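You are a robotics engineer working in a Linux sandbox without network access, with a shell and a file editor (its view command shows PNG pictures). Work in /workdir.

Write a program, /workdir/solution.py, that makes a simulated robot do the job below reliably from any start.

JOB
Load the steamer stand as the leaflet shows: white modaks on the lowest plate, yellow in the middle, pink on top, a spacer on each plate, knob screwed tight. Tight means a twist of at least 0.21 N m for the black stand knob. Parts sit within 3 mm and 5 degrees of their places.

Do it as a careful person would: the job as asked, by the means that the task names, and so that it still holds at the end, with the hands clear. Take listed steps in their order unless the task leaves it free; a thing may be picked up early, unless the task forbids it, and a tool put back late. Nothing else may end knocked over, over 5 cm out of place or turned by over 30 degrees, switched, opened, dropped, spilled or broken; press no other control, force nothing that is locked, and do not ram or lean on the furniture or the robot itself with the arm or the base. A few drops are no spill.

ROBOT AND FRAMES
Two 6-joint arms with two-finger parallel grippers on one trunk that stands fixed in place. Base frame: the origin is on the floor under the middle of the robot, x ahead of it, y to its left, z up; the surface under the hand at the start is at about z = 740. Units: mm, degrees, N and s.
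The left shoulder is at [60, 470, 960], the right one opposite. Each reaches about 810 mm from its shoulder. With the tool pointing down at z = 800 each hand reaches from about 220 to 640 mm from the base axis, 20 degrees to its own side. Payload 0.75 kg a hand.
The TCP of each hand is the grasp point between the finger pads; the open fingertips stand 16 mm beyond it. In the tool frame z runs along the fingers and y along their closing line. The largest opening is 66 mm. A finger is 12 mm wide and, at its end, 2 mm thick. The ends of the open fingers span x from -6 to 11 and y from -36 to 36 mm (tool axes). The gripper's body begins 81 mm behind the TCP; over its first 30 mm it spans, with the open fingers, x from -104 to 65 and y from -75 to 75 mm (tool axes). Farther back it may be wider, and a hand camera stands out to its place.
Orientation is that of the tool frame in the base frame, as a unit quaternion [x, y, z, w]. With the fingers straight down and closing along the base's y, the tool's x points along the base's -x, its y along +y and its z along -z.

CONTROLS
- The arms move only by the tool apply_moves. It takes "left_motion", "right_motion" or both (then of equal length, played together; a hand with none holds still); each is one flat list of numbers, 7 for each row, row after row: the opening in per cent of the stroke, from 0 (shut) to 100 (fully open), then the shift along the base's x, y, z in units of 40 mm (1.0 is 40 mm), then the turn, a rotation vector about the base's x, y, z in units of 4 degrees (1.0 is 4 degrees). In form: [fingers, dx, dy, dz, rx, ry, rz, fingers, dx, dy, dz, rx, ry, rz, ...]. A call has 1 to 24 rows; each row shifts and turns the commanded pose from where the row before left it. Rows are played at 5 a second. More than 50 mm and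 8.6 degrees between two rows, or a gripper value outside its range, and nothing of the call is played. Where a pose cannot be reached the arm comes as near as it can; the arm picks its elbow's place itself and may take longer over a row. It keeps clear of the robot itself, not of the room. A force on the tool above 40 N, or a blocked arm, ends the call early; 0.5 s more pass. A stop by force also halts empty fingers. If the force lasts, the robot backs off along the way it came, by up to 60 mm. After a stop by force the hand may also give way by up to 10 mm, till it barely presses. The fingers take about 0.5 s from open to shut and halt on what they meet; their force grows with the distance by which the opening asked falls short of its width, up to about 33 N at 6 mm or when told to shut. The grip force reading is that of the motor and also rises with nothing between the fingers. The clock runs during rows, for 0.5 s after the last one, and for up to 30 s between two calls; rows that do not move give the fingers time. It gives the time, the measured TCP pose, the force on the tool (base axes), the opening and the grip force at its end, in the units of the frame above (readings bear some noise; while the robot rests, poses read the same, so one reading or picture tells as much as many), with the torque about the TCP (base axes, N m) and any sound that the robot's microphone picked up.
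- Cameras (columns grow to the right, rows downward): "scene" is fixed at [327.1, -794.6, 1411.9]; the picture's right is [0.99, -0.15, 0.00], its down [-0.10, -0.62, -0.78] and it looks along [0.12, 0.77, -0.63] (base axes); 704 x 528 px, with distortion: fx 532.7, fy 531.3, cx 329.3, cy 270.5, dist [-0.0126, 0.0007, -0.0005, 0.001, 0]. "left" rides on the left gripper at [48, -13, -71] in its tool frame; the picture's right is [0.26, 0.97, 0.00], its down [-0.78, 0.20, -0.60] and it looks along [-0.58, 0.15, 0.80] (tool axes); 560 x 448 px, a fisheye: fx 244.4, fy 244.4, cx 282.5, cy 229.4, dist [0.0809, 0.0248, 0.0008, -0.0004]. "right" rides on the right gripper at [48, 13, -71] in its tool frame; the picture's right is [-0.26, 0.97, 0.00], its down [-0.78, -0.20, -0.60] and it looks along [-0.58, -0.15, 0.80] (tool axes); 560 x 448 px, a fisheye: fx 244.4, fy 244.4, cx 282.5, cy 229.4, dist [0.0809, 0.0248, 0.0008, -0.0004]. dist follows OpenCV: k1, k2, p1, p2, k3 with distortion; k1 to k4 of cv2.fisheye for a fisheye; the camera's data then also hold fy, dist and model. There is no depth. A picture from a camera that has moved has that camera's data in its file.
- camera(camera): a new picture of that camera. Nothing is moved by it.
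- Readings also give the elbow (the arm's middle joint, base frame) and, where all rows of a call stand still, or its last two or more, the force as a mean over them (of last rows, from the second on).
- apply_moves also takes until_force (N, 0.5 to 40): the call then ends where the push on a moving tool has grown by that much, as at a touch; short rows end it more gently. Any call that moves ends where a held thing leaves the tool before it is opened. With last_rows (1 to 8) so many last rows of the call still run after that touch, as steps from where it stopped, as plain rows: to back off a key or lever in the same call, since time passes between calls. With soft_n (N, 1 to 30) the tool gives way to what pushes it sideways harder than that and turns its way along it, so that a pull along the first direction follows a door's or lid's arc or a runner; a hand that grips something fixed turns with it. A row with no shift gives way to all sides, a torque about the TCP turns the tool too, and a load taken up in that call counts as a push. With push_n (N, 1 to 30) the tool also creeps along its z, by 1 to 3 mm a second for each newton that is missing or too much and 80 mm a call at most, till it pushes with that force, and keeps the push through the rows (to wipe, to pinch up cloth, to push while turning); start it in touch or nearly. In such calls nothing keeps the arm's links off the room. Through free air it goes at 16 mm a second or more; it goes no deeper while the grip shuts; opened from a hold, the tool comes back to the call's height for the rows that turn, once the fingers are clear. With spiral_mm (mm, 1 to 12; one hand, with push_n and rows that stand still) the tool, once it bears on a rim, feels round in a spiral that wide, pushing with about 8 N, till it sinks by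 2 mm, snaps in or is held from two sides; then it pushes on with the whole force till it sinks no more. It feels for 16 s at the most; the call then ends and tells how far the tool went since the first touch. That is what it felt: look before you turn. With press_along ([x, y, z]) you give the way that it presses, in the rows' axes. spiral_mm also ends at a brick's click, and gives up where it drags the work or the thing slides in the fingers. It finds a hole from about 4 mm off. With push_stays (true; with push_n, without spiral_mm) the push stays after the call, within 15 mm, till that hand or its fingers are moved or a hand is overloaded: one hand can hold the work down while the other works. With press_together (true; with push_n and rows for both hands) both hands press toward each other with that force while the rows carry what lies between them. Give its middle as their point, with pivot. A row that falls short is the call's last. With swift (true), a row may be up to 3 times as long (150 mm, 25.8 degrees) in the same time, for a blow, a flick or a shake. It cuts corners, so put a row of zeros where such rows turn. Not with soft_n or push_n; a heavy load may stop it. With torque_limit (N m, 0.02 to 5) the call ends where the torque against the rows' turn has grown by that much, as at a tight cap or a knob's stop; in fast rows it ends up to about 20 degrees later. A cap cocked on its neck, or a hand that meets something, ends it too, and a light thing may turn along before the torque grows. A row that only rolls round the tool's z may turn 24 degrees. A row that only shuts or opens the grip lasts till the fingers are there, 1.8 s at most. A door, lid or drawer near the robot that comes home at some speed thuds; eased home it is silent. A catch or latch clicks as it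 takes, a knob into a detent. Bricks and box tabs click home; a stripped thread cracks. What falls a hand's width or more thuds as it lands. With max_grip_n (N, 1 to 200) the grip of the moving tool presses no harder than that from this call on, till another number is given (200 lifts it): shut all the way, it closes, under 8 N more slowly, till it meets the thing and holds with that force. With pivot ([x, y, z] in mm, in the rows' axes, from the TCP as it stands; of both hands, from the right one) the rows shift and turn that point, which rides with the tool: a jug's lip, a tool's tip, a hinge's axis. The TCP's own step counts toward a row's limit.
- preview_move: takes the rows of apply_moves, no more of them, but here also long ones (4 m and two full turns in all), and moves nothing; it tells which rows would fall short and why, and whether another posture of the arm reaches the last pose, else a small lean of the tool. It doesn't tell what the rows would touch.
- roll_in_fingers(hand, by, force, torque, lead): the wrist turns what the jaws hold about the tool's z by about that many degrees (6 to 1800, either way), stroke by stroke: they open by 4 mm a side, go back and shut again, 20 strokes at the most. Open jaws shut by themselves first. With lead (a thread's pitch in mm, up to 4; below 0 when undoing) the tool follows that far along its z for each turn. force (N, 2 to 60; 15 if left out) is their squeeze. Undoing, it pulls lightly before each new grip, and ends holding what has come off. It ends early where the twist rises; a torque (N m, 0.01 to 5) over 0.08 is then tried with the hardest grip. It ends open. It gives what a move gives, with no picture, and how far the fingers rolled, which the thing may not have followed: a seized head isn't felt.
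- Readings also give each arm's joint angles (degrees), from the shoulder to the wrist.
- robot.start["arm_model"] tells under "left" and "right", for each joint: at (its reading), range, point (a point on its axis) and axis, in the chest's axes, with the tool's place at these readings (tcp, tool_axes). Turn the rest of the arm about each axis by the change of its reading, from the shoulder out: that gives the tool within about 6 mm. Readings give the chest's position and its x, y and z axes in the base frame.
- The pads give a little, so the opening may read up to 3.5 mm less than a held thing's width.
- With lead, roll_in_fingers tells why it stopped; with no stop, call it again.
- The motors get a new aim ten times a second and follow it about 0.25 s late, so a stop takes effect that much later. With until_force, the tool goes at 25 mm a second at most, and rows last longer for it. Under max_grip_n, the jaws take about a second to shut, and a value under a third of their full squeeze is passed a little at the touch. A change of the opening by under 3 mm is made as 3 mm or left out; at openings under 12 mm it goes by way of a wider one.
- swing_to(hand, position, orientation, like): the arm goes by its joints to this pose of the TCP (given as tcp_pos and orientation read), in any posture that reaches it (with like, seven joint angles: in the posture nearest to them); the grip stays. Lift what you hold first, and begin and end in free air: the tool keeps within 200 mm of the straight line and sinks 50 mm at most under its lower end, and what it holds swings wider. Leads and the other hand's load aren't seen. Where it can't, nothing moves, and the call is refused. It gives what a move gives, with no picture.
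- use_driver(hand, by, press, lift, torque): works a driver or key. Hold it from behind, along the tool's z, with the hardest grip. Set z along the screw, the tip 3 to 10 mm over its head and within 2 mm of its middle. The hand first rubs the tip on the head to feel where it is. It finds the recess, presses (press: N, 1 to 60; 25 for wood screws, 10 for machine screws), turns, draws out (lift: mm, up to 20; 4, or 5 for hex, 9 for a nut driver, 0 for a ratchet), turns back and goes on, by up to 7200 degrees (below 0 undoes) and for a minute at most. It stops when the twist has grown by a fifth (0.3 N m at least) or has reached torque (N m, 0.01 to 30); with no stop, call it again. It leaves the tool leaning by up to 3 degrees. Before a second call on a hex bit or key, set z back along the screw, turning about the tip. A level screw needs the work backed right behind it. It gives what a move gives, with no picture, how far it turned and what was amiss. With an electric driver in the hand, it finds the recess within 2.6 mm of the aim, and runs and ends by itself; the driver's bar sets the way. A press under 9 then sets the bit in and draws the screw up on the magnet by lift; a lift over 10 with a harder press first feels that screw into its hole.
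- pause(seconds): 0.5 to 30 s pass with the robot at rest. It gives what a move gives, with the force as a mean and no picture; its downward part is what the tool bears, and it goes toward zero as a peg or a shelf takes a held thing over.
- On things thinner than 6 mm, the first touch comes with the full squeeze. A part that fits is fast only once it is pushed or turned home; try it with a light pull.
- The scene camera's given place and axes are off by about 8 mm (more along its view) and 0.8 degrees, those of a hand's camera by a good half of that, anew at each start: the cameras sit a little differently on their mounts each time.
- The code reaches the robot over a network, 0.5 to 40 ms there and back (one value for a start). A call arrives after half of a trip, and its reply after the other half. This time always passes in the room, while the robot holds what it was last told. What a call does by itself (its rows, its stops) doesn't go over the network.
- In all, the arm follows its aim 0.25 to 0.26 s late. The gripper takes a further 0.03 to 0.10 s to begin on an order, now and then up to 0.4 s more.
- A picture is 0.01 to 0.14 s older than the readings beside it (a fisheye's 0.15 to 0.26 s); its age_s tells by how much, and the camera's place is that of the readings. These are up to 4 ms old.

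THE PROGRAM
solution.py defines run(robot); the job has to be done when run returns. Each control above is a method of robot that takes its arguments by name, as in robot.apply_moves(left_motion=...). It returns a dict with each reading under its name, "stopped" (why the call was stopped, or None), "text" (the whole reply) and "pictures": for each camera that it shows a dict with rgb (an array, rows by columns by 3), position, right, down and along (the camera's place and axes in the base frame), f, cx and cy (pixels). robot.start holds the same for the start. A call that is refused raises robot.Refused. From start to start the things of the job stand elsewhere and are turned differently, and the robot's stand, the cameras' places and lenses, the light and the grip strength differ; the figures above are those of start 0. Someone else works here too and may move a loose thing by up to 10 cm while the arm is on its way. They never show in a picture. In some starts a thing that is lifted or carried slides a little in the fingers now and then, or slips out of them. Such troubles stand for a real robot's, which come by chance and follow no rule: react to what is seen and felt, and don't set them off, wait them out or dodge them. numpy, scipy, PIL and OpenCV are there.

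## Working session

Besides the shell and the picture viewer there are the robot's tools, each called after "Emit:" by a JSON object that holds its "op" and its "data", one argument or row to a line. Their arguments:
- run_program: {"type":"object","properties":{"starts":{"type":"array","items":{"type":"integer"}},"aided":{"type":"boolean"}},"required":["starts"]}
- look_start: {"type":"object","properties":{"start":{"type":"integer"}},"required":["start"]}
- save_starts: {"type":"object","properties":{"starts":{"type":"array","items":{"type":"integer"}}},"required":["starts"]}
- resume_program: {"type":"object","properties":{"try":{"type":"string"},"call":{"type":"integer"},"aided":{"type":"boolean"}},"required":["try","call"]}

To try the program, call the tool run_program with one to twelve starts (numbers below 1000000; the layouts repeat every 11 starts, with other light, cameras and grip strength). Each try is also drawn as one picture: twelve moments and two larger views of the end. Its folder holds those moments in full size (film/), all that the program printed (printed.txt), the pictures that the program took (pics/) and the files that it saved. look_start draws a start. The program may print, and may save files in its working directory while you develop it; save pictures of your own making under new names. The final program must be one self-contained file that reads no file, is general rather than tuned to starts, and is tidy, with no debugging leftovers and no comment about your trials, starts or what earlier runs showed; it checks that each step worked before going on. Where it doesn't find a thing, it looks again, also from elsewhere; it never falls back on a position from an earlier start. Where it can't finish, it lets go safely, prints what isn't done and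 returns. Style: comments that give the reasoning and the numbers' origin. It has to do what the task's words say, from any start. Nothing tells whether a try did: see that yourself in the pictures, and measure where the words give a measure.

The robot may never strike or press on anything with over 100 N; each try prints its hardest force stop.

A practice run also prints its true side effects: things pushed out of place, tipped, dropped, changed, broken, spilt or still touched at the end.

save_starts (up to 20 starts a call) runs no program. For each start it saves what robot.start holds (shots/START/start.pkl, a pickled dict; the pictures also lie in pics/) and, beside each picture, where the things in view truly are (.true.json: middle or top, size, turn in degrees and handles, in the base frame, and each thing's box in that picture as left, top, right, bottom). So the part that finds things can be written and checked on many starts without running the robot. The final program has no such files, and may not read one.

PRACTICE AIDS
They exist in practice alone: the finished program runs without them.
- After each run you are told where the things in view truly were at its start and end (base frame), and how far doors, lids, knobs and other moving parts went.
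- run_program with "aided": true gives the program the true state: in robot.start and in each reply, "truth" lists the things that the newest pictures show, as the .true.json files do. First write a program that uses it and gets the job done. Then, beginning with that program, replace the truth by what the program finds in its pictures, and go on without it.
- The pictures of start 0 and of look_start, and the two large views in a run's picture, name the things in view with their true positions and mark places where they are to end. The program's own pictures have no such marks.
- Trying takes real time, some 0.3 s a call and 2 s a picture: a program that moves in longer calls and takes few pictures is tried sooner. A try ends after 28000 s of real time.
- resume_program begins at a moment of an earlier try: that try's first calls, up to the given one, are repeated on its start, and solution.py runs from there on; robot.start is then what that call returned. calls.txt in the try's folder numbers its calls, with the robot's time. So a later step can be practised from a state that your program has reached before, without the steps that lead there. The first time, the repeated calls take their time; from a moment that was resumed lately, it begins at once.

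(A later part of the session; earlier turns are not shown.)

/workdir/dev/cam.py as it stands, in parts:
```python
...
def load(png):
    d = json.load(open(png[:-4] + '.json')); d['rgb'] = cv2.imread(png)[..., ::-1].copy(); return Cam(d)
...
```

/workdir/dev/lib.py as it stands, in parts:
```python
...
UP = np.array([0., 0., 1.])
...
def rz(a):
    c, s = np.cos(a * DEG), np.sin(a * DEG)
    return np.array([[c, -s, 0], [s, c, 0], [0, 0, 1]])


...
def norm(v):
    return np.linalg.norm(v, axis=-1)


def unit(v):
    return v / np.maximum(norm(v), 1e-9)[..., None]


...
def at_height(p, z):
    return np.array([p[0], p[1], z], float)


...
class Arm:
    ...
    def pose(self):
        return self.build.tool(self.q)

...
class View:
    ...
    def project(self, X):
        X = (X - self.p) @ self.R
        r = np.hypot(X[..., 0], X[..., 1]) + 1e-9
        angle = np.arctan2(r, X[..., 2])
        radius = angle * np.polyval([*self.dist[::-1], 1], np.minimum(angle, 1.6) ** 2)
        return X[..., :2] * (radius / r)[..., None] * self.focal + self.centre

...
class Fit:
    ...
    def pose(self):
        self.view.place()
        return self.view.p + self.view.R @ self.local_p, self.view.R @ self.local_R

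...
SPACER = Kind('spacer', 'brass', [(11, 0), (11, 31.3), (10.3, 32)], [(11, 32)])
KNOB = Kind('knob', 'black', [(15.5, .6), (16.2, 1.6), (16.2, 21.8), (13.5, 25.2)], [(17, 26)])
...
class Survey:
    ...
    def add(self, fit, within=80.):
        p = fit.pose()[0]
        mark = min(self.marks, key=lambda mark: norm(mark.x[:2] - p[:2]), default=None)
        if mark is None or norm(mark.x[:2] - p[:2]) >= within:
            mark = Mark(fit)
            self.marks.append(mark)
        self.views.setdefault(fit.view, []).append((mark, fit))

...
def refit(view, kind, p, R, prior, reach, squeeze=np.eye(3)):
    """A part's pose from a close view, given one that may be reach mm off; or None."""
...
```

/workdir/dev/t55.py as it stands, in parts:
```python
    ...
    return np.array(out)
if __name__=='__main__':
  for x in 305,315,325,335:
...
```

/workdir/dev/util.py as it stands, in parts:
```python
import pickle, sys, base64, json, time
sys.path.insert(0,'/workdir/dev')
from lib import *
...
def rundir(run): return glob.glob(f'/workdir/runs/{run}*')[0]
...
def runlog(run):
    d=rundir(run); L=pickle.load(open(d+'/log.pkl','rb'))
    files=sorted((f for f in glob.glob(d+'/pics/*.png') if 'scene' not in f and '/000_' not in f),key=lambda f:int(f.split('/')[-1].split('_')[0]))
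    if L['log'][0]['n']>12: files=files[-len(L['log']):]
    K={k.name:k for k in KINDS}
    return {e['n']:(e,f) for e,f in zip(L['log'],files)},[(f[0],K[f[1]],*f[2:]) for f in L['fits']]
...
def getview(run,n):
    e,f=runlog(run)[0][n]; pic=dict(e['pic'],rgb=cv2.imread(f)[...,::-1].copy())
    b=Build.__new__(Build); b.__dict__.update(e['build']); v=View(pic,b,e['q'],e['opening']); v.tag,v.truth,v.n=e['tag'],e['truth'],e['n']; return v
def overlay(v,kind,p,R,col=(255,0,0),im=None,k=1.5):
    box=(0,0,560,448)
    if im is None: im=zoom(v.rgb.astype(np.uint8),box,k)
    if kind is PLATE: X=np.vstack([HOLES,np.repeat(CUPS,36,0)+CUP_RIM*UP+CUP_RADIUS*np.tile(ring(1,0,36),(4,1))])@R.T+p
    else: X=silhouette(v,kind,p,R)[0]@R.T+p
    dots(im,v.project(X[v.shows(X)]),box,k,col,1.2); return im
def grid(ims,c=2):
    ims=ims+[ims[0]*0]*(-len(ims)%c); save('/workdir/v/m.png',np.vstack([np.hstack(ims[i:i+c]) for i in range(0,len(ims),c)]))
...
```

View /workdir/v/m.png

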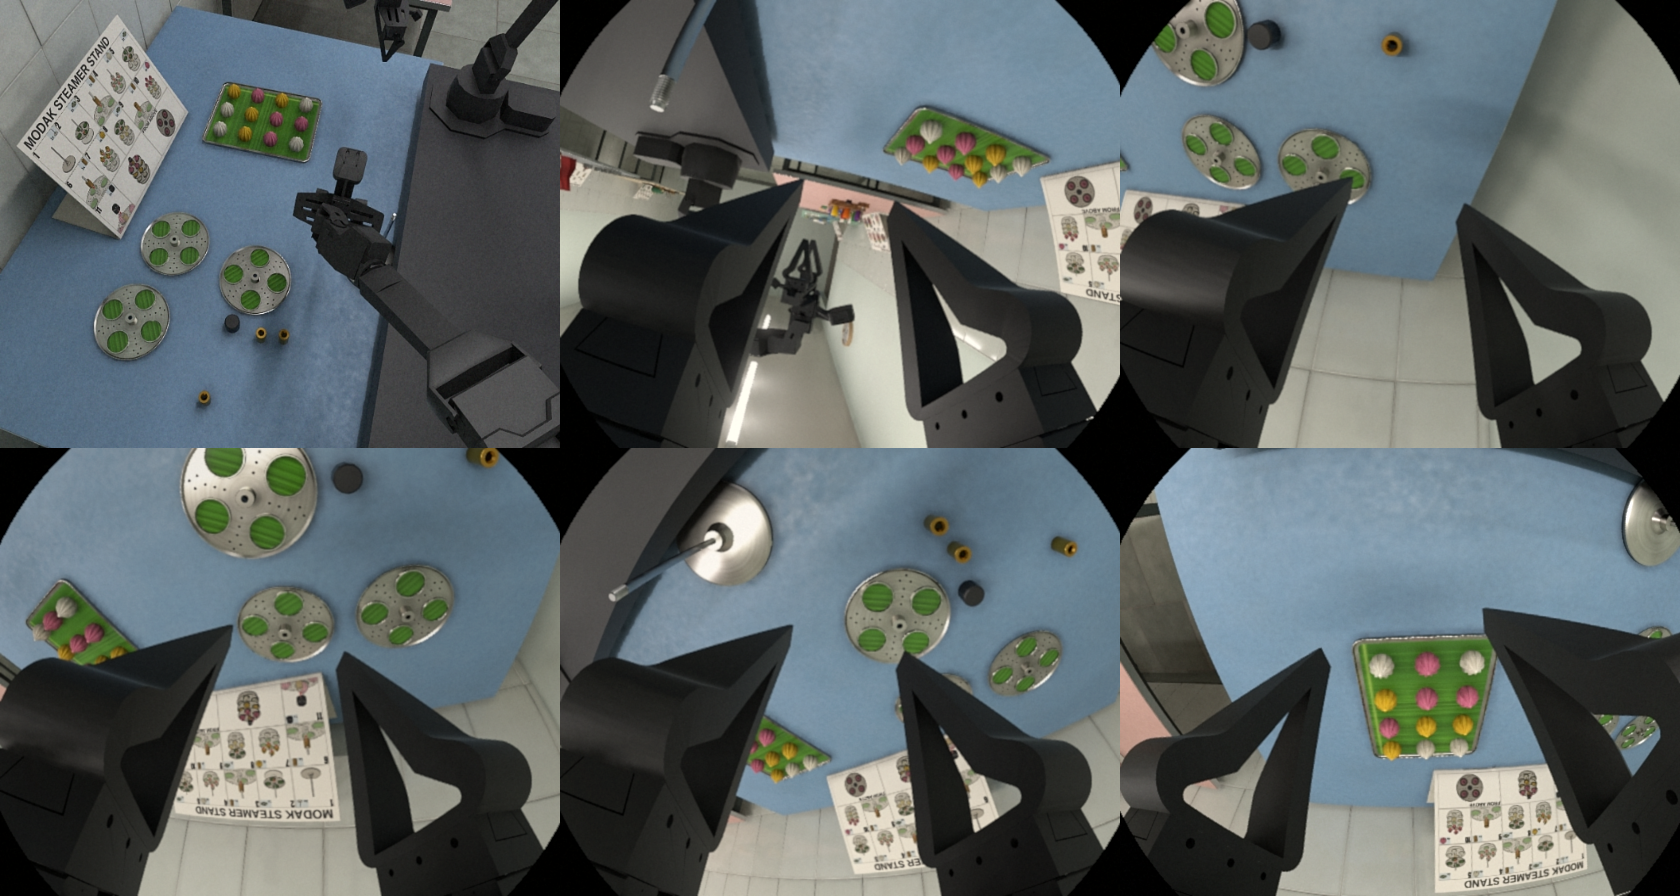

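```bash
cd /workdir && echo 24; grep -E "CHECKPOINT|TROUBLE" runs/028_start24/trace.txt | cut -c1-100 | head -12; awk -F'[][ ]' '$2>=255 && $2<=312' runs/028_start24/trace.txt | cut -c1-170 | head -40;  awk -F'[][ ]' '$2>=368 && $2<=410' runs/028_start24/trace.txt | cut -c1-170 | head -20
```

```text
24
[56 160s] CHECKPOINT 1 MB 338 cpu 31
[107 284s] CHECKPOINT 2 MB 338 cpu 34
[142 361s] CHECKPOINT 3 MB 338 cpu 34
[291 639s] CHECKPOINT 4 MB 338 cpu 48
[291 639s] TROUBLE the left arm cannot reach [346. -44. 975.]
[310 676s] TROUBLE the left arm cannot reach [346. -44. 975.]
[329 714s] TROUBLE the left arm cannot reach [346. -44. 975.]
[348 752s] TROUBLE the left arm cannot reach [346. -44. 975.]
[367 790s] TROUBLE the left arm cannot reach [346. -44. 975.]
[425 906s] CHECKPOINT 5 MB 338 cpu 67
[462 980s] CHECKPOINT 6 MB 338 cpu 68
[614 1256s] CHECKPOINT 7 MB 338 cpu 79
[256 566s]    check_hold<take white modak [ 670.9 -366.   789.6] lean 2.2 d [ 1.4 -0.4 -0.1  1.3  1.6  0.3] seen 0.78 share 0.58 fill 0.92 hold [10.   0.  21.3] | est-tru
[259 573s]    check_hold<carry_modak white modak [336.2 -71.  820.4] lean 1.0 d [-0.1 -0.2  0.1  2.   0.2  0.9] seen 0.78 share 0.59 fill 0.96 hold [10.1  0.1 21. ] | est
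[259 573s]    see_plate<carry_modak plate [317.5 -20.8 770.3] lean 0.1 d [ 0.1 -0.2  0.1 -0.1 -0.1  0.1] holes 18 | est-true [0.5 0.3 0.3] tilt 0
[261 577s]    check_hold<carry_modak white modak [332.  -71.7 776. ] lean 0.5 d [ 0.  -0.7  0.1  1.1  0.3 -0.7] seen 0.80 share 0.58 fill 0.97 hold [10.5  0.2 20.5] | est
[261 577s]    see_plate<carry_modak plate [317.4 -21.7 770.6] lean 0.5 d [-0.1 -0.9  0.4 -0.1  0.5  0.9] holes 7 | est-true [ 0.3 -0.6  0.6] tilt 0
[261 577s]    see_plate<carry_modak plate NO FIT [328.5   7.2 770.3] | est-true [11.5 28.3  0.3] tilt 0
[266 584s]    settle True 5 [ 0.1  0.5  0.6 -0.3  0.2  1.3]
[270 590s]    see_plate<carry_modak plate [318.  -21.2 770.1] lean 0.2 d [ 0.6  0.5 -0.5  0.1 -0.6 -1. ] holes 21 | est-true [ 0.9 -0.1  0.1] tilt 0
[270 590s]    see_modak<carry_modak white modak [335.4 -69.6 774.5] lean 0.2 d [ 0.8 -1.2  0.3 -0.   0.   2.5] seen 1.00 share 0.55 fill 1.00 | est-true [0.7 0.7 0.5] til
[270 590s]  -> placed [0.3 1.5 0.3] True TRUE [-0.2  2.2  0. ] tilt 0
[270 590s] carry_modak white modak [ 454.2 -284.2  745. ] h30 t0 h174 t0 
[270 590s] take right white modak [ 454.2 -284.2  745. ] h30 t0
[273 598s]    sight<take white modak [ 455.7 -285.2  747.2] lean 0.6 d [ 1.5 -1.1  2.2  0.1 -0.6 14.4] seen 1.00 share 0.64 fill 0.99 | est-true [ 0.7 -0.1  3.2] tilt 0
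[275 603s]    settle True 1 [ 1.1 -0.1  0.   0.1 -0.1 -0.1]
[276 603s]    sight<take white modak [ 456.  -284.9  746. ] lean 0.4 d [ 0.3  0.3 -1.2 -0.2  0.1 -0.3] seen 1.00 share 0.73 fill 0.99 | est-true [1.  0.3 2. ] tilt 0
[277 606s]    shut 32.7 4.0 q [26. 34. 99. -1. 46. -6.]
[279 608s]    check_hold<take white modak [ 453.8 -284.7  793.3] lean 0.2 d [-0.8 -0.1 -0.4  0.1  0.3 30.1] seen 0.77 share 0.61 fill 0.87 hold [ 2.1  0.3 24.1] | est-tru
[282 617s]    check_hold<carry_modak white modak [267.4 -36.4 821.2] lean 0.4 d [-0.5  0.  -0.5 -0.6 -0.1 -0. ] seen 0.78 share 0.57 fill 0.84 hold [ 1.6  0.3 24.6] | est
[282 617s]    see_plate<carry_modak plate [317.8 -20.5 770.4] lean 0.3 d [-0.2  0.7  0.3 -0.2  0.1  0. ] holes 16 | est-true [0.7 0.6 0.4] tilt 0
[284 621s]    check_hold<carry_modak white modak [270.8 -37.9 780.5] lean 1.0 d [ 0.5  0.  -0.2  0.1 -0.9  0.1] seen 0.78 share 0.59 fill 0.80 hold [ 2.   0.2 24.8] | est
[284 621s]    see_plate<carry_modak plate [317.9 -20.3 770.3] lean 0.2 d [ 0.1  0.2 -0.1  0.1 -0.  -0. ] holes 12 | est-true [0.9 0.8 0.3] tilt 0
[285 623s]    settle True 1 [-0.3 -0.6  0.9 -0.4  1.1  0. ]
[289 629s]    see_plate<carry_modak plate [317.7 -20.6 770.3] lean 0.2 d [-0.3 -0.3  0.   0.2  0.3 -0. ] holes 18 | est-true [0.6 0.5 0.3] tilt 0
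[289 629s]    see_modak<carry_modak white modak [270.5 -37.7 774.5] lean 0.5 d [-0.1 -0.   0.   0.1  0.3 20.1] seen 1.00 share 0.60 fill 0.96 | est-true [0.6 0.1 0.5] til
[289 629s]  -> placed [ 0.1 -0.2  0. ] True TRUE [-0.  -0.1  0. ] tilt 0
[291 639s] CHECKPOINT 4 MB 338 cpu 48
[291 639s] thread plate 
[291 639s] locate_rod h-145 t52
[291 639s] TROUBLE the left arm cannot reach [346. -44. 975.]
[292 639s] recover
[292 639s] search left
[301 658s] search right
[310 676s] thread plate 
[310 676s] locate_rod h-145 t52
[310 676s] TROUBLE the left arm cannot reach [346. -44. 975.]
[311 676s] recover
[311 676s] search left
[368 790s] recover
[368 790s] search left
[377 809s] search right
[386 828s] thread plate 
[386 828s] locate_rod h-115 t52
[389 835s]    rod 0.12 at -36
[391 837s]    rod 0.24 at -16
[393 840s]    rod 0.57 at 2
[393 840s]  -> locate_rod [318.2 -20.1 740. ]
[393 840s] take left plate [762.8 326.1 740. ] h11 t52
[397 850s]    sight<take plate [763.2 325.1 740.1] lean 0.2 d [ 0.4 -1.1  0.1  0.1 -0.2 -0.1] holes 18 | est-true [ 0.4 -0.4  0.1] tilt 0
[399 855s]    settle True 1 [ 0.4  1.1 -0.4  0.  -0.7  0.2]
[400 855s]    sight<take plate [762.9 325.  740. ] lean 0.2 d [-0.3 -0.1 -0.1  0.1  0.   0.1] holes 9 | est-true [ 0.2 -0.4 -0. ] tilt 0
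[401 857s]    shut 21.3 33.4 q [-18.  69.  45.  52.  30. -68.]
[403 860s]    check_hold<take plate [762.5 322.7 782.8] lean 0.5 d [-0.1  0.1  0.  -0.  -0.4 -0.3] holes 9 hold [18.   0.2 16.7] | est-true [-0.2  0.3 -0.2] tilt 0
[405 868s] enter left  h-115 t52
[406 868s]    check_hold<enter plate [320.  -15.5 959.8] lean 1.3 d [ 0.   0.3 -0.1  0.2 -0.1  0.1] holes 9 hold [18.3  0.1 16.5] | est-true [ 1.9  1.6 -0.2] tilt 1
```

```bash
cd /workdir && echo 27; awk -F'[][ ]' '$2>=300 && $2<=425' runs/028_start27/trace.txt | grep -vE "settle" | cut -c1-150 | head -64
```

```text
27
[300 655s]    check_hold<enter spacer [325.  -28.6 955.9] lean 0.9 d [-0.1  0.4  0.2  0.1  0.2  0. ] seen 0.77 share 0.49 fill 1.00 hold [18.   1.4 17
[305 665s]    sink 9.0 [-0.  -0.5 -8.7] F [0.7, -3.1, -1.4]
[306 669s]    sink 9.0 0.6 [ 1.2 -3.3 -0.6] F [-0.4, -2.2, 2.1]
[307 673s]    sink 14.0 0.6 [  4.    0.8 -11.2] F [1.0, 2.3, -3.3]
[308 673s]    check_hold<enter spacer [323.2 -25.6 924.3] lean 3.3 d [-0.2  0.2  0.3 -0.   0.   0.1] seen 0.78 share 0.48 fill 1.00 hold [18.   1.4 16
[309 679s]    sink -30.7 [ 0.5  0.2 30.8] F [-1.2, 2.4, -2.6]
[310 679s]    check_hold<enter spacer [324.  -26.4 955. ] lean 0.9 d [-0.   0.1 -0.   0.4 -0.2 -0.2] seen 0.77 share 0.35 fill 1.00 hold [18.1  1.5 16
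[322 698s]    sink 9.0 [ 0.8  0.3 -8.6] F [-0.3, 1.7, -1.9]
[323 702s]    sink 9.0 0.6 [ 2.6 -2.8 -0.1] F [-0.9, 0.1, 1.5]
[324 706s]    sink 14.0 0.6 [ 4.7 -0.8 -8.8] F [2.5, -0.1, -1.3]
[325 711s]    sink 24.0 1.5 [  1.3  -0.8 -15.9] F [-1.5, 0.7, 0.8]
[326 711s]    check_hold<enter spacer [324.1 -25.6 911.4] lean 4.2 d [-0.1  0.1  0.3  0.  -0.5 -0.2] seen 0.78 share 0.30 fill 1.00 hold [18.1  1.6 16
[328 719s]    sink -43.6 [ 1.5 -0.7 46.2] F [1.3, -4.7, 0.0]
[329 719s]    check_hold<enter spacer [326.4 -28.1 957.5] lean 2.5 d [-0.1  0.1  0.1 -1.6 -0.4  0.6] seen 0.78 share 0.40 fill 1.00 hold [18.1  1.7 16
[332 726s]    sink 9.0 [ 0.3  0.5 -7.3] F [-2.0, 7.1, -3.0]
[333 730s]    sink 9.0 0.6 [ 2.4 -1.2 -3. ] F [0.5, 2.1, -1.9]
[334 735s]    sink 14.0 0.6 [  1.5   0.2 -10.5] F [-0.6, 3.5, -4.4]
[335 735s]    check_hold<enter spacer [323.2 -24.8 923.2] lean 4.6 d [-0.1 -0.  -0.1  1.7 -0.3 -0.9] seen 0.73 share 0.53 fill 1.00 hold [18.1  1.6 16
[337 741s]    sink -31.8 [ 0.2 -1.5 36.1] F [-1.0, 1.5, -1.1]
[338 741s]    check_hold<enter spacer [323.7 -27.6 959.3] lean 0.9 d [-0.3  0.1  0.2 -0.3  0.6  0.3] seen 0.75 share 0.50 fill 1.00 hold [18.2  1.5 15
[350 761s]    sink 9.0 [ 0.3 -0.5 -8.4] F [-1.0, 1.7, -1.9]
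[351 766s]    sink 9.0 0.6 [ 0.9 -1.9 -0. ] F [-2.0, 7.4, -0.1]
[352 769s]    sink -18.6 [ 0.9 -0.8 19.8] F [0.2, -1.1, -0.4]
[353 769s]    check_hold<enter spacer [319.2 -27.4 956. ] lean 0.9 d [-0.1  0.1 -0.1  0.4 -0.6 -0.4] seen 0.73 share 0.36 fill 1.00 hold [18.3  1.6 15
[358 779s]    sink 9.0 [ 0.6 -0.4 -6.9] F [-0.1, 1.2, -0.9]
[359 783s]    sink 9.0 0.6 [ 2.  -1.9 -0.1] F [-0.8, 0.4, 1.9]
[360 787s]    sink -18.6 [-0.4 -1.  18.3] F [0.8, -4.7, -2.3]
[361 787s]    check_hold<enter spacer [316.3 -24.9 954.6] lean 0.7 d [-0.   0.   0.1 -0.1 -0.4 -0.1] seen 0.75 share 0.54 fill 1.00 hold [18.3  1.6 15
[365 795s]    sink 9.0 [ 0.4  0.2 -7.5] F [-0.1, 0.6, -1.3]
[366 799s]    sink 9.0 0.6 [ 1.8 -0.9 -1.9] F [0.2, 0.2, -1.3]
[367 804s]    sink 14.0 0.6 [ 2.  -1.1 -8.7] F [1.7, -5.1, 1.2]
[368 808s]    sink 24.0 1.5 [  0.6  -0.4 -18.3] F [0.7, -0.4, -1.6]
[369 808s]    check_hold<enter spacer [323.2 -24.9 907.8] lean 4.3 d [ 0.   0.  -0.3  0.5  0.3 -0.1] seen 0.75 share 0.52 fill 1.00 hold [18.5  1.7 16
[371 817s]    sink -47.2 [ 1.1  0.3 48.9] F [0.5, 0.4, -2.4]
[372 817s]    check_hold<enter spacer [325.1 -26.4 956.5] lean 1.4 d [ 0.1  0.   0.  -0.4 -0.1  0.1] seen 0.77 share 0.37 fill 1.00 hold [18.4  1.8 16
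[377 826s]    sink 9.0 [-0.   0.1 -7.8] F [-0.9, 2.8, -0.8]
[378 831s]    sink 9.0 0.6 [ 1.9  0.2 -5.4] F [0.6, -1.5, -0.4]
[379 835s]    sink 14.0 0.6 [  0.2  -0.7 -10.3] F [0.6, -2.3, 0.0]
[380 835s]    check_hold<enter spacer [322.8 -25.4 920.4] lean 3.1 d [-0.1 -0.1  0.2 -0.1  0.3  0.2] seen 0.73 share 0.57 fill 1.00 hold [18.4  1.6 15
[382 842s]    sink -34.6 [-0.2 -0.6 36.9] F [-1.1, 3.3, -2.4]
[383 842s]    check_hold<enter spacer [323.  -27.3 957.2] lean 0.7 d [-0.1  0.1  0.  -0.2 -0.   0.2] seen 0.73 share 0.51 fill 1.00 hold [18.4  1.6 15
[383 842s] TROUBLE the spacer does not go on the rod
[384 842s] recover
[385 844s]    shut 18.0 19.8 q [-71.  20.  89.  41.  38. -64.]
[390 858s]    sink 6.4 [-6.2  3.1 -4.9] F [-1.3, 0.4, -1.3]
[393 861s]    sight<set_down spacer [360.3 387.9 737.8] lean 4.1 d [-2.2  3.1 -0.2 -0.  -0.1 -0.2] seen 1.00 share 0.39 fill 0.96 | est-true [ 0.6 -1.
[394 867s] search left
[403 886s] thread spacer 
[403 886s] locate_rod h-90 t52
[405 891s]    rod 0.95 at -14
[407 894s]    rod 1.04 at 5
[409 897s]    rod 0.85 at 24
[409 897s]  -> locate_rod [317.9 -23.7 740. ]
[409 897s] take left spacer [526.5 528.9 740. ] h-35 t52
[413 905s]    sight<take spacer [527.3 528.8 739.9] lean 0.0 d [ 0.8 -0.1 -0.1  0.  -0.   0.1] seen 1.00 share 0.66 fill 1.00 | est-true [ 1.5  0.1 -0
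[419 916s]    sight<take spacer [528.4 528.4 739.7] lean 0.3 d [ 1.1 -0.4 -0.2  0.1 -0.2 -0.6] seen 1.00 share 0.87 fill 1.00 | est-true [ 2.6 -0.3 -0
[424 923s]    sight<take spacer [528.7 528.2 739.6] lean 0.2 d [ 0.3 -0.2 -0.1 -0.2  0.  -0.3] seen 1.00 share 0.78 fill 1.00 | est-true [ 2.9 -0.6 -0
```

```bash
cd /workdir && awk -F'[][ ]' '$2>=255 && $2<=300' runs/028_start27/trace.txt | cut -c1-215 | head -40; python3 - <<'E'
import sys; sys.path.insert(0,'dev')
from util import *
r='028_start27'; L,F=runlog(r); ims=[]
for f in F:
    if f[0] in (283,286,289,292,293,300,326) or (275<f[0]<292):
        v=getview(r,f[0]); fit=refit(v,*f[1:6]); 
        if fit and f[1] is SPACER: ims.append(overlay(v,f[1],*fit.pose())[:480,120:720]); print(f[0],f[6])
grid(ims[:6],3)
E
```

```text
[255 561s]    sink 9.0 [-0.6 -0.4 -9.6] F [1.4, -3.5, -1.2]
[256 565s]    sink 9.0 0.6 [ 0.7  0.1 -7.8] F [-0.2, 0.0, -2.4]
[257 570s]    sink 14.0 0.6 [  0.7  -0.2 -12. ] F [0.1, -0.8, -1.9]
[258 570s]    check_hold<enter plate [317.7 -23.1 914.3] lean 3.0 d [-0.  -0.2 -0.  -1.4  0.1 -1.7] holes 17 hold [17.1 -0.  18.1] | est-true [-1.   1.7  0.3] tilt 3
[260 573s]    check_hold<put_on_rod plate [317.4 -23.3 881.9] lean 0.2 d [ 0.   0.1 -0.   0.  -0.1 -0.5] holes 17 hold [17.2 -0.  18.1] | est-true [-0.3  1.5 -0.1] tilt 0
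[265 583s]    see_seated<put_on_rod plate [317.8 -23.7 821.8] lean 0.2 d [-0.1  0.1 -0.2 -0.1  0.1 -0.1] holes 24 | est-true [ 0.1  1.1 -0.2] tilt 0
[265 583s] CHECKPOINT 5 MB 307 cpu 39
[265 583s] thread spacer 
[265 583s] locate_rod h-35 t44
[267 589s]    rod -0.85 at 41
[269 592s]    rod -0.03 at 62
[271 594s]    rod -0.24 at 81
[271 594s]  -> locate_rod [316.9 -23.7 740. ]
[271 594s] take left spacer [373.  381.4 740. ] h-95 t44
[275 603s]    sight<take spacer [374.  382.  740.1] lean 0.1 d [ 1.   0.6  0.1  0.  -0.1  0.4] seen 1.00 share 0.42 fill 0.97 | est-true [1.2 0.4 0.1] tilt 0
[277 608s]    settle True 1 [ 0.2  0.1 -0.  -0.2  0.4 -0.8]
[278 608s]    sight<take spacer [374.  378.6 738.6] lean 0.5 d [ 0.  -3.4 -1.5  0.4  0.1 -7.4] seen 1.00 share 0.64 fill 1.00 | est-true [ 1.2 -3.  -1.4] tilt 0
[279 610s]    settle True 1 [-0.4 -0.6 -1.   0.   0.3 -1.2]
[280 610s]    sight<take spacer [374.4 376.7 737.3] lean 0.8 d [ 0.4 -1.9 -1.4  0.3  0.2 -0.9] seen 1.00 share 0.48 fill 1.00 | est-true [ 1.6 -4.9 -2.7] tilt 0
[282 613s]    settle True 2 [ 0.2 -0.   0.  -0.1  0.2 -1.5]
[283 613s]    sight<take spacer [374.5 376.4 737.4] lean 1.0 d [ 0.  -0.4  0.2  0.2 -0.  -1.5] seen 1.00 share 0.31 fill 1.00 | est-true [ 1.6 -5.3 -2.6] tilt 0
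[284 615s]    shut 19.2 20.0 q [  8.  32. 126. -59.  51. 150.]
[286 618s]    check_hold<take spacer [373.  377.6 787. ] lean 0.5 d [ 0.6  0.8  0.3 -0.7 -0.1 -0. ] seen 0.80 share 0.37 fill 1.00 hold [16.1  0.6 17.3] | est-true [ 1.2 -5.  -2. ] tilt 0
[288 625s] enter left  h-35 t44
[289 625s]    check_hold<enter spacer [315.9 -23.7 963.9] lean 1.5 d [-0.2  0.4 -0.3  0.8  0.3 -0.2] seen 0.78 share 0.30 fill 1.00 hold [16.6  0.7 17.2] | est-true [ 4.2 -0.9 -3.1] tilt 1
[292 631s]    settle True 2 [ 0.2  0.   1.  -0.6 -0.2  0.1]
[293 634s]    sink 9.0 [ 0.3 -0.  -5.5] F [-2.0, 5.7, -1.2]
[294 638s]    sink 9.0 0.6 [ 2.  -1.7 -2.3] F [-0.2, 2.1, -0.5]
[295 642s]    sink 14.0 0.6 [ 3.8 -1.4 -8.4] F [1.7, -1.1, -1.5]
[296 646s]    sink 24.0 1.5 [  1.7  -1.3 -17.7] F [0.8, 0.6, -0.9]
[297 646s]    check_hold<enter spacer [323.5 -25.5 907.6] lean 4.7 d [-0.3  0.7 -1.2 -0.2  1.7  0.8] seen 0.72 share 0.43 fill 1.00 hold [18.   1.1 17.7] | est-true [ 5.8 -0.7 -4.4] tilt 3
[299 655s]    sink -47.4 [ 0.8 -1.6 48.3] F [2.3, -4.8, 0.0]
[300 655s]    check_hold<enter spacer [325.  -28.6 955.9] lean 0.9 d [-0.1  0.4  0.2  0.1  0.2  0. ] seen 0.77 share 0.49 fill 1.00 hold [18.   1.4 17.3] | est-true [ 6.3 -1.8 -4.1] tilt 6
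278 sight<take
280 sight<take
283 sight<take
286 check_hold<take
289 check_hold<enter
300 check_hold<enter
326 check_hold<enter
```

View /workdir/v/m.png

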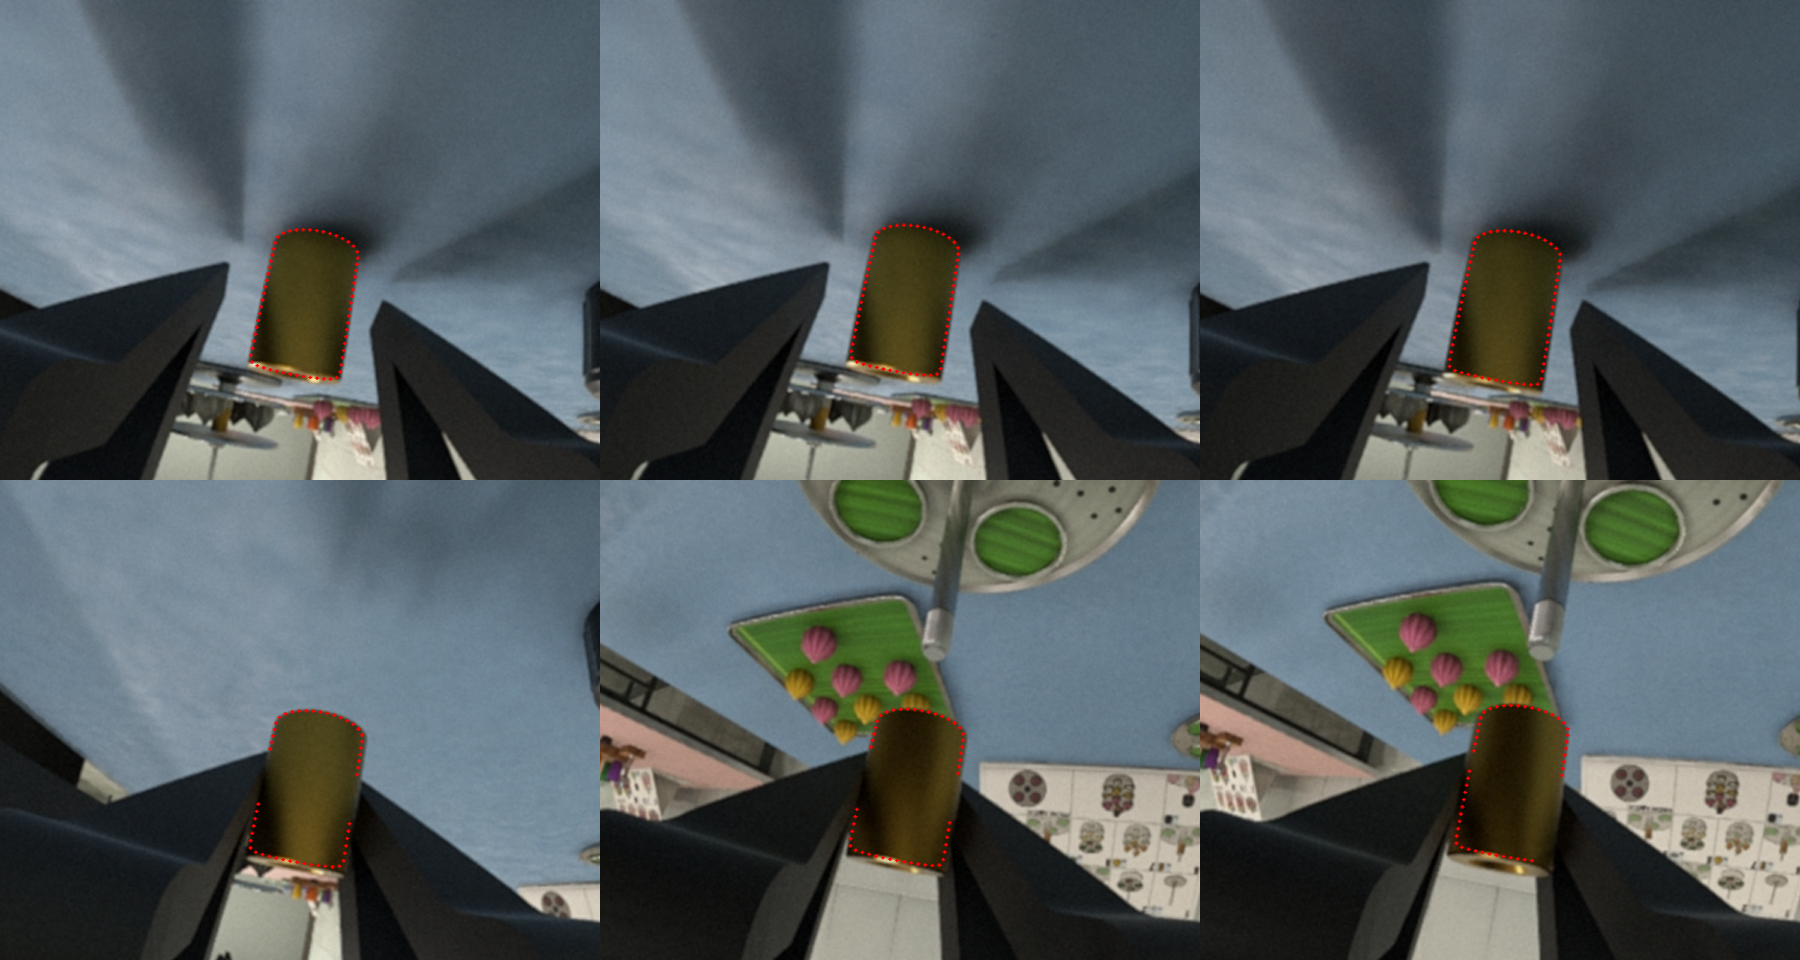

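```bash
cd /workdir && cat > dev/solid.py <<'E'
import sys,re,os; sys.path.insert(0,'/workdir/dev')
from util import *
import lib
def cases(kind, runs):
    out=[]
    for r in runs:
        try: L,F=runlog(r)
        except Exception as e: continue
        st=sorted(glob.glob(rundir(r)+'/state_*.py'))
        if not st: continue
        d={}; exec(open(st[0]).read(),d); g=pickle.loads(base64.b64decode(d['STATE']))['gauge']
        if g is None: continue
        for f in F:
            if f[1] is not kind or f[0] not in L: continue
            T=[rz(g[0])@np.array(t['centre'],float)+g[1]-UP*t['size'][2]/2 for t in L[f[0]][0]['truth'] if kind.name in t['name']]
            if not T: continue
            t=min(T,key=lambda t:norm(t-f[2]))
            if norm(t-f[2])<9: out.append((r,f,t))
    return out
RUNS=[os.path.basename(d) for d in sorted(glob.glob('/workdir/runs/02[5-9]_*')+glob.glob('/workdir/runs/03*'))]
def evaluate(kind, C, fn=None):
    rows=[]
    for r,f,t in C:
        v=getview(r,f[0]); ahead=unit(at_height(f[2]-v.p,0)); el=np.degrees(np.arctan2(v.p[2]-f[2][2]-kind.height,norm((f[2]-v.p)[:2])))
        fit=(fn or refit)(v,*f[1:6])
        e=fit.pose()[0]-t if fit else np.full(3,np.nan)
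        rows.append((f[6].split('<')[0]+('_far' if f[5]>8 and 'sight' in f[6] else ''),r,f[0],el,e@ahead,e@np.cross(UP,ahead),e[2],(f[2]-t)@ahead,fit.share if fit else 0))
    return rows
def report(rows,big=2.5):
    for tag in sorted({r[0] for r in rows}):
        A=np.array([r[3:] for r in rows if r[0]==tag]); ok=~np.isnan(A[:,1]); B=A[ok]
        print(f'{tag:12s} n {len(A)} nofit {np.sum(~ok)} elev {np.percentile(A[:,0],[5,95]).round()} along {B[:,1].mean():.2f}±{B[:,1].std():.2f} side {B[:,2].mean():.2f}±{B[:,2].std():.2f} z {B[:,3].mean():.2f}±{B[:,3].std():.2f} prior {B[:,4].mean():.2f}±{B[:,4].std():.2f} share {B[:,5].mean():.2f} big {np.sum(np.abs(B[:,1])>big)}')
if __name__=='__main__':
    for kind in (SPACER,KNOB):
        C=cases(kind,RUNS); rows=evaluate(kind,C); print(kind.name); report(rows)
        print([(r[1][1:],r[2],r[0][:5],round(r[3]),round(r[4],1)) for r in rows if abs(r[4])>3][:40])
E
time python3 dev/solid.py
```

```text
spacer
check_hold   n 176 nofit 0 elev [-3.  7.] along 0.87±1.85 side 0.51±0.93 z -0.42±1.14 prior 0.82±1.97 share 0.72 big 23
see_seated   n 49 nofit 0 elev [20. 28.] along -0.52±0.97 side 0.12±0.91 z 0.44±0.51 prior -0.89±0.83 share 0.69 big 4
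sight        n 63 nofit 0 elev [-4.  6.] along 0.82±1.63 side 0.35±0.96 z -0.56±0.73 prior -0.03±1.66 share 0.78 big 10
sight_far    n 51 nofit 0 elev [26. 33.] along -0.61±0.82 side 0.36±1.01 z 0.07±0.31 prior 0.07±0.85 share 0.55 big 1
[('27_start13', 589, 'check', 0, np.float64(3.1)), ('28_start27', 278, 'sight', 6, np.float64(3.1)), ('28_start27', 280, 'sight', 6, np.float64(5.0)), ('28_start27', 283, 'sight', 6, np.float64(5.4)), ('28_start27', 286, 'check', 6, np.float64(5.1)), ('28_start27', 289, 'check', 5, np.float64(4.1)), ('28_start27', 297, 'check', 7, np.float64(5.6)), ('28_start27', 300, 'check', 4, np.float64(6.5)), ('28_start27', 308, 'check', 6, np.float64(6.2)), ('28_start27', 310, 'check', 3, np.float64(7.3)), ('28_start27', 326, 'check', 6, np.float64(5.8)), ('28_start27', 329, 'check', 2, np.float64(6.6)), ('28_start27', 335, 'check', 7, np.float64(5.1)), ('28_start27', 338, 'check', 4, np.float64(5.7)), ('28_start27', 353, 'check', 3, np.float64(5.2)), ('28_start27', 361, 'check', 4, np.float64(5.5)), ('28_start27', 369, 'check', 7, np.float64(5.0)), ('28_start27', 372, 'check', 3, np.float64(6.5)), ('28_start27', 380, 'check', 7, np.float64(4.9)), ('28_start27', 383, 'check', 4, np.float64(5.4)), ('28_start27', 632, 'sight', 6, np.float64(3.2)), ('28_start27', 637, 'sight', 6, np.float64(4.4)), ('28_start27', 642, 'sight', 6, np.float64(4.4)), ('28_start27', 645, 'check', 6, np.float64(3.0)), ('28_start27', 648, 'check', 6, np.float64(3.1)), ('28_start27', 663, 'check', 2, np.float64(3.3)), ('28_start27', 680, 'check', 2, np.float64(3.5))]
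knob
check_hold   n 9 nofit 0 elev [2. 4.] along -2.37±1.32 side 0.85±0.62 z 0.11±0.38 prior -2.27±1.32 share 0.64 big 4
knob_height  n 12 nofit 0 elev [63. 66.] along -0.08±1.23 side 0.84±1.30 z 1.42±0.60 prior -0.06±1.24 share 0.73 big 1
see_seated   n 4 nofit 0 elev [22. 24.] along -2.77±0.73 side 1.06±0.19 z 1.73±0.44 prior -1.37±1.17 share 0.59 big 2
sight        n 10 nofit 0 elev [0. 3.] along -1.69±0.58 side 0.57±0.48 z 0.05±0.69 prior -1.82±0.62 share 0.57 big 1
sight_far    n 5 nofit 0 elev [28. 32.] along -2.31±0.14 side 0.56±0.44 z 1.98±0.26 prior 0.94±0.67 share 0.63 big 0
[('26_start1', 644, 'check', 3, np.float64(-4.9)), ('26_start1', 654, 'see_s', 22, np.float64(-3.7)), ('26_start10', 589, 'see_s', 24, np.float64(-3.1)), ('28_start27', 837, 'check', 4, np.float64(-3.2)), ('28_start27', 850, 'check', 4, np.float64(-3.5))]
real	0m16.713s
user	0m16.211s
sys	0m0.201s
```

```bash
cd /workdir && for s in 17 22 24 27; do echo "== $s"; n=$(grep -n "thread knob" runs/028_start$s/trace.txt | head -1 | cut -d: -f1); tail -n +$n runs/028_start$s/trace.txt | grep -E "sink|check_hold|see_seated|> knob_height|TROUBLE|locate_rod|sight|see_plate|shut" | head -24 | sed 's/ F \[.*//; s/seen.*fill [0-9.]*//; s/^\[[0-9]* [0-9]*s\] *//; s/  */ /g' | cut -c1-170; done; grep -h -o '"name": "black stand knob"[^}]*' shots/0/pics/*scene*true.json | head -1; python3 -c "
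import json,glob
for f in glob.glob('/workdir/shots/0/**/*true.json',recursive=True):
    T=json.load(open(f)); T=T if isinstance(T,list) else T.get('things',[])
    for t in T:
        if 'knob' in t['name']: print(t)
" | head -2
```

```text
== 17
locate_rod h-85 t52
-> locate_rod [311.8 -17.5 740. ]
sight<take knob [492.3 214.2 741.5] lean 0.2 d [-3.6 -1.9 1.5 0.1 -0.2 0.4] 
sight<take knob [492.6 214.6 739.5] lean 0.1 d [ 0.3 0.4 -2. 0. 0.2 1.5] 
shut 30.4 28.9 q [ -45. 40. 111. 107. 42. -139.]
check_hold<take knob [493. 214.4 787.5] lean 3.0 d [-0.1 -0.1 -0.6 -0.6 3. 0. ] hold [17.9 -0. 18.3] 
check_hold<enter knob [312.9 -13.6 958.9] lean 1.2 d [-0. -0.1 -0.3 0.1 0.5 -0. ] hold [18.1 -0.1 18.6] 
sink 9.0 [ 0.3 -0.3 -9.9]
check_hold<enter knob [311.5 -16.7 933.1] lean 1.0 d [-0. -0. 0.3 -0.2 -0.1 0.1] hold [17.8 -0.1 18.4] 
see_seated<put_on_rod knob [311.4 -15.6 934.7] lean 0.2 d [-0.4 1.9 1.7 -0.2 -0.1 7.6] 
see_plate<knob_height plate [310.2 -18.8 874.2] lean 0.3 d [-1.4 -1.1 -0.2 -0.1 0.2 0.1] holes 19 | est-true [-1.1 -1.3 0.2] tilt 0
-> knob_height 7.6507735625381414
shut 30.1 29.0 q [ 62. 34. 62. 2. 84. -150.]
shut 30.8 29.7 q [ 61. 33. 63. 2. 83. -150.]
shut 30.9 29.1 q [ 61. 33. 62. 3. 84. -150.]
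shut 30.1 28.7 q [ 62. 33. 63. 2. 83. -149.]
shut 30.1 28.8 q [ 61. 34. 61. 2. 85. -150.]
shut 30.8 29.1 q [ 61. 34. 61. 2. 85. -150.]
shut 30.9 29.1 q [ 61. 34. 61. 2. 85. -150.]
shut 29.8 29.1 q [ 61. 34. 61. 2. 85. -151.]
see_plate<knob_height plate [312.1 -21.1 874.1] lean 0.1 d [ 1.9 -2.2 -0. 0. -0.2 -3. ] holes 20 | est-true [-0.1 -0.5 0.1] tilt 0
-> knob_height 0.40671914449559665
== 22
locate_rod h-90 t52
-> locate_rod [314.8 -19.3 740. ]
sight<take knob [521.8 336.9 742.1] lean 0.3 d [-2. 1.4 2.1 -0.2 -0.2 -4.2] 
sight<take knob [521.7 336.8 740.3] lean 0.4 d [-0. -0.1 -1.8 -0.1 -0.1 1. ] 
shut 30.8 30.9 q [ -2. 38. 116. -101. 37. 144.]
check_hold<take knob [524.1 337.3 787.9] lean 2.5 d [-0.1 0. -0.8 1.9 2.6 0.5] hold [19.5 -0.1 17.5] 
check_hold<enter knob [316.3 -16.6 963.1] lean 1.4 d [ 0.1 0.2 -0. 1.3 -0.3 -0.1] hold [19.6 0.1 17.4] 
sink 9.0 [-0.5 0.3 -5.9]
sink 9.0 0.6 [ 0.4 -0.2 -5.3]
check_hold<enter knob [314.7 -18.3 933.8] lean 0.7 d [ 0.1 -0. 0.5 -0.8 -0.5 -0.1] hold [19.1 0.2 17.1] 
see_seated<put_on_rod knob [314.8 -17.8 934.8] lean 0.1 d [-0.1 1.5 1.8 -0.1 -0. -1. ] 
see_plate<knob_height plate [314.2 -19.7 874.6] lean 0.1 d [-0.4 -0.3 0.2 -0.1 0. 0. ] holes 19 | est-true [ 1.4 -1. 0.6] tilt 0
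-> knob_height 7.371525916789743
shut 30.8 31.3 q [ 60. 35. 59. -1. 89. -150.]
shut 29.6 31.7 q [ 59. 35. 58. -0. 90. -150.]
shut 30.4 31.0 q [ 60. 36. 58. -1. 90. -151.]
shut 30.8 31.2 q [ 59. 35. 60. -1. 88. -151.]
shut 30.8 31.3 q [ 59. 35. 59. -0. 89. -150.]
shut 30.0 30.9 q [ 60. 35. 59. -1. 89. -150.]
shut 30.0 30.9 q [ 59. 35. 59. -0. 89. -149.]
shut 30.8 30.9 q [ 60. 35. 59. -1. 89. -150.]
see_plate<knob_height plate [314.4 -19.2 874.3] lean 0.1 d [ 0.3 0.5 -0.3 0.1 -0.1 -0.6] holes 21 | est-true [ 0.7 -0.5 0.3] tilt 0
-> knob_height 0.04415543339219141
== 24
locate_rod h-40 t52
-> locate_rod [316.9 -20.5 740. ]
sight<take knob [346.3 334.5 741.8] lean 0.4 d [ 1.2 2.7 1.8 -0.3 0.2 -0.4] 
sight<take knob [346.7 335. 740.8] lean 0.5 d [ 0.4 0.6 -1. -0.2 -0.2 1. ] 
sight<take knob [346.6 334.4 740.3] lean 0.8 d [-0.1 -0.6 -0.4 -0.3 0.1 1.1] 
shut 30.8 32.8 q [ -1. 39. 113. -43. 71. 152.]
check_hold<take knob [342.1 334.5 789. ] lean 1.3 d [-0.6 -0.4 0.2 -0.5 0.2 -0.2] hold [16.6 -0.2 17.3] 
check_hold<enter knob [321.5 -19.6 962. ] lean 0.1 d [ 0. -0.2 -0.1 -0.7 0.2 0.5] hold [16.7 -0.3 17.5] 
sink 9.0 [ 0.8 -1. -5.2]
sink 9.0 0.6 [ 2.7 -3. 0.1]
sink -14.6 [ 0.1 -1.4 14.6]
check_hold<enter knob [321.3 -26.4 955.1] lean 0.7 d [-0.1 -0. 0. 0.1 0.1 0.1] hold [16.7 -0.4 17.4] 
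sink 9.0 [ 0.7 -1.1 -2.3]
sink 9.0 0.6 [ 1.6 -3.4 -0.2]
sink -12.8 [-0.1 -0.5 12. ]
check_hold<enter knob [320.7 -27.1 952.4] lean 1.8 d [-0. -0.3 -1.9 -1.2 0.6 0.9] hold [18. -0.6 18.7] 
sink 9.0 [ -0.3 0.2 -10.3]
check_hold<enter knob [314.7 -19. 933.4] lean 3.5 d [ 0. -0.2 -0.6 0.6 2. 0.3] hold [18.3 -0.8 19.2] 
see_seated<put_on_rod knob [315.3 -19.6 934.5] lean 0.2 d [-1.7 0.9 1.5 -0.1 -0.1 -1.3] 
see_plate<knob_height plate [317.3 -21. 874.4] lean 0.1 d [-0.1 -0.6 -0. 0. -0. -0. ] holes 19 | est-true [0.3 0.1 0.4] tilt 0
-> knob_height 7.448670326708914
shut 29.6 32.8 q [ 61. 34. 61. -1. 84. -149.]
shut 30.4 33.1 q [ 61. 34. 62. -1. 84. -150.]
shut 30.8 32.7 q [ 61. 34. 62. -1. 83. -150.]
== 27
locate_rod h-90 t52
-> locate_rod [317.9 -22.9 740. ]
sight<take knob [453.9 410.9 742. ] lean 0.2 d [-0.6 3.1 2. -0.2 0.2 -3.8] | est-true [0.3 2.7 2. ] tilt 0
sight<take knob [453.3 411.2 740.6] lean 0.2 d [-0.6 0.3 -1.3 -0.1 -0.2 -3.7] | est-true [-0.3 3. 0.6] tilt 0
sight<take knob [451.4 410.2 740.6] lean 0.6 d [-2. -1. -0. -0.3 -0.1 -0.7] | est-true [-0.2 2. 0.6] tilt 0
sight<take knob [452.2 409.9 740.3] lean 0.9 d [ 0.8 -0.3 -0.3 -0.3 -0.1 -2.2] | est-true [0.5 1.7 0.3] tilt 0
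TROUBLE the hand does not get to the knob
locate_rod h-35 t52
-> locate_rod [317.4 -23.4 740. ]
sight<take knob [451.9 410.5 742. ] lean 0.2 d [-0.9 2.9 2. -0.2 -0. -5.9] | est-true [0.3 2.3 2. ] tilt 0
sight<take knob [452. 410.6 740.6] lean 0.5 d [ 0.1 0.1 -1.3 -0.4 -0.1 4.7] | est-true [0.4 2.4 0.6] tilt 0
sight<take knob [452.4 410.2 740.4] lean 1.0 d [ 0.3 -0.4 -0.2 -0.4 -0.2 3.8] | est-true [0.7 2. 0.4] tilt 0
shut 31.2 20.3 q [ 15. 40. 111. -63. 60. 145.]
check_hold<take knob [449.7 410.9 787.2] lean 0.7 d [-0.1 -0.3 0.2 -0.2 0.2 0.1] hold [15.6 -0.1 16.5] | est-true [1.1 2.7 0.2] tilt 1
check_hold<enter knob [321.5 -20.9 959. ] lean 3.1 d [-0.1 0.1 -0.1 -0.2 -0.1 -0.2] hold [15.7 -0.1 16.4] | est-true [-2.2 2.8 0. ] tilt 4
sink 9.0 [ 0.7 1.5 -7.6]
check_hold<enter knob [316.3 -22.7 934.7] lean 3.7 d [-0.1 -0. -0. 0.1 0.2 -0.2] hold [15.8 -0.1 16.4] | est-true [-2.4 3.1 0.7] tilt 5
see_seated<put_on_rod knob [316.3 -22.6 934.1] lean 0.2 d [-1.1 0.8 1.1 -0.1 -0.2 -0.3] | est-true [-1.4 2.2 1.1] tilt 0
see_plate<knob_height plate [314.6 -24.3 874.4] lean 0.6 d [-0.8 -0.6 -0.1 -0. 0.2 0.1] holes 17 | est-true [-3.1 0.5 0.4] tilt 0
-> knob_height 7.574272432236917
shut 30.8 20.1 q [ 59. 34. 61. 0. 87. -150.]
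shut 30.8 20.3 q [ 59. 33. 63. 1. 86. -150.]
shut 29.6 19.9 q [ 59. 33. 63. 1. 85. -149.]
shut 30.4 19.7 q [ 59. 33. 63. 1. 86. -149.]
```

```bash
cd /workdir && python3 - <<'E'
import sys; sys.path.insert(0,'dev')
from solid import *
C=[c for c in cases(SPACER,RUNS) if c[1][6].startswith('check_hold')]
seen=set(); ims=[]
for r,f,t in C:
    key=(r,f[0]//90)
    if key in seen: continue
    seen.add(key); v=getview(r,f[0]); u=v.project(f[2]+f[3]@[0,0,16]).astype(int)
    im=v.rgb[u[1]-62:u[1]+62,u[0]-48:u[0]+48].clip(0,255)
    ims.append(cv2.resize((255*(im/255)**.7).astype(np.uint8),None,fx=1.7,fy=1.7,interpolation=cv2.INTER_CUBIC))
print(len(ims)); grid(ims[::2][:30] if len(ims)>45 else ims[:30],10)
E
```

```text
60
```

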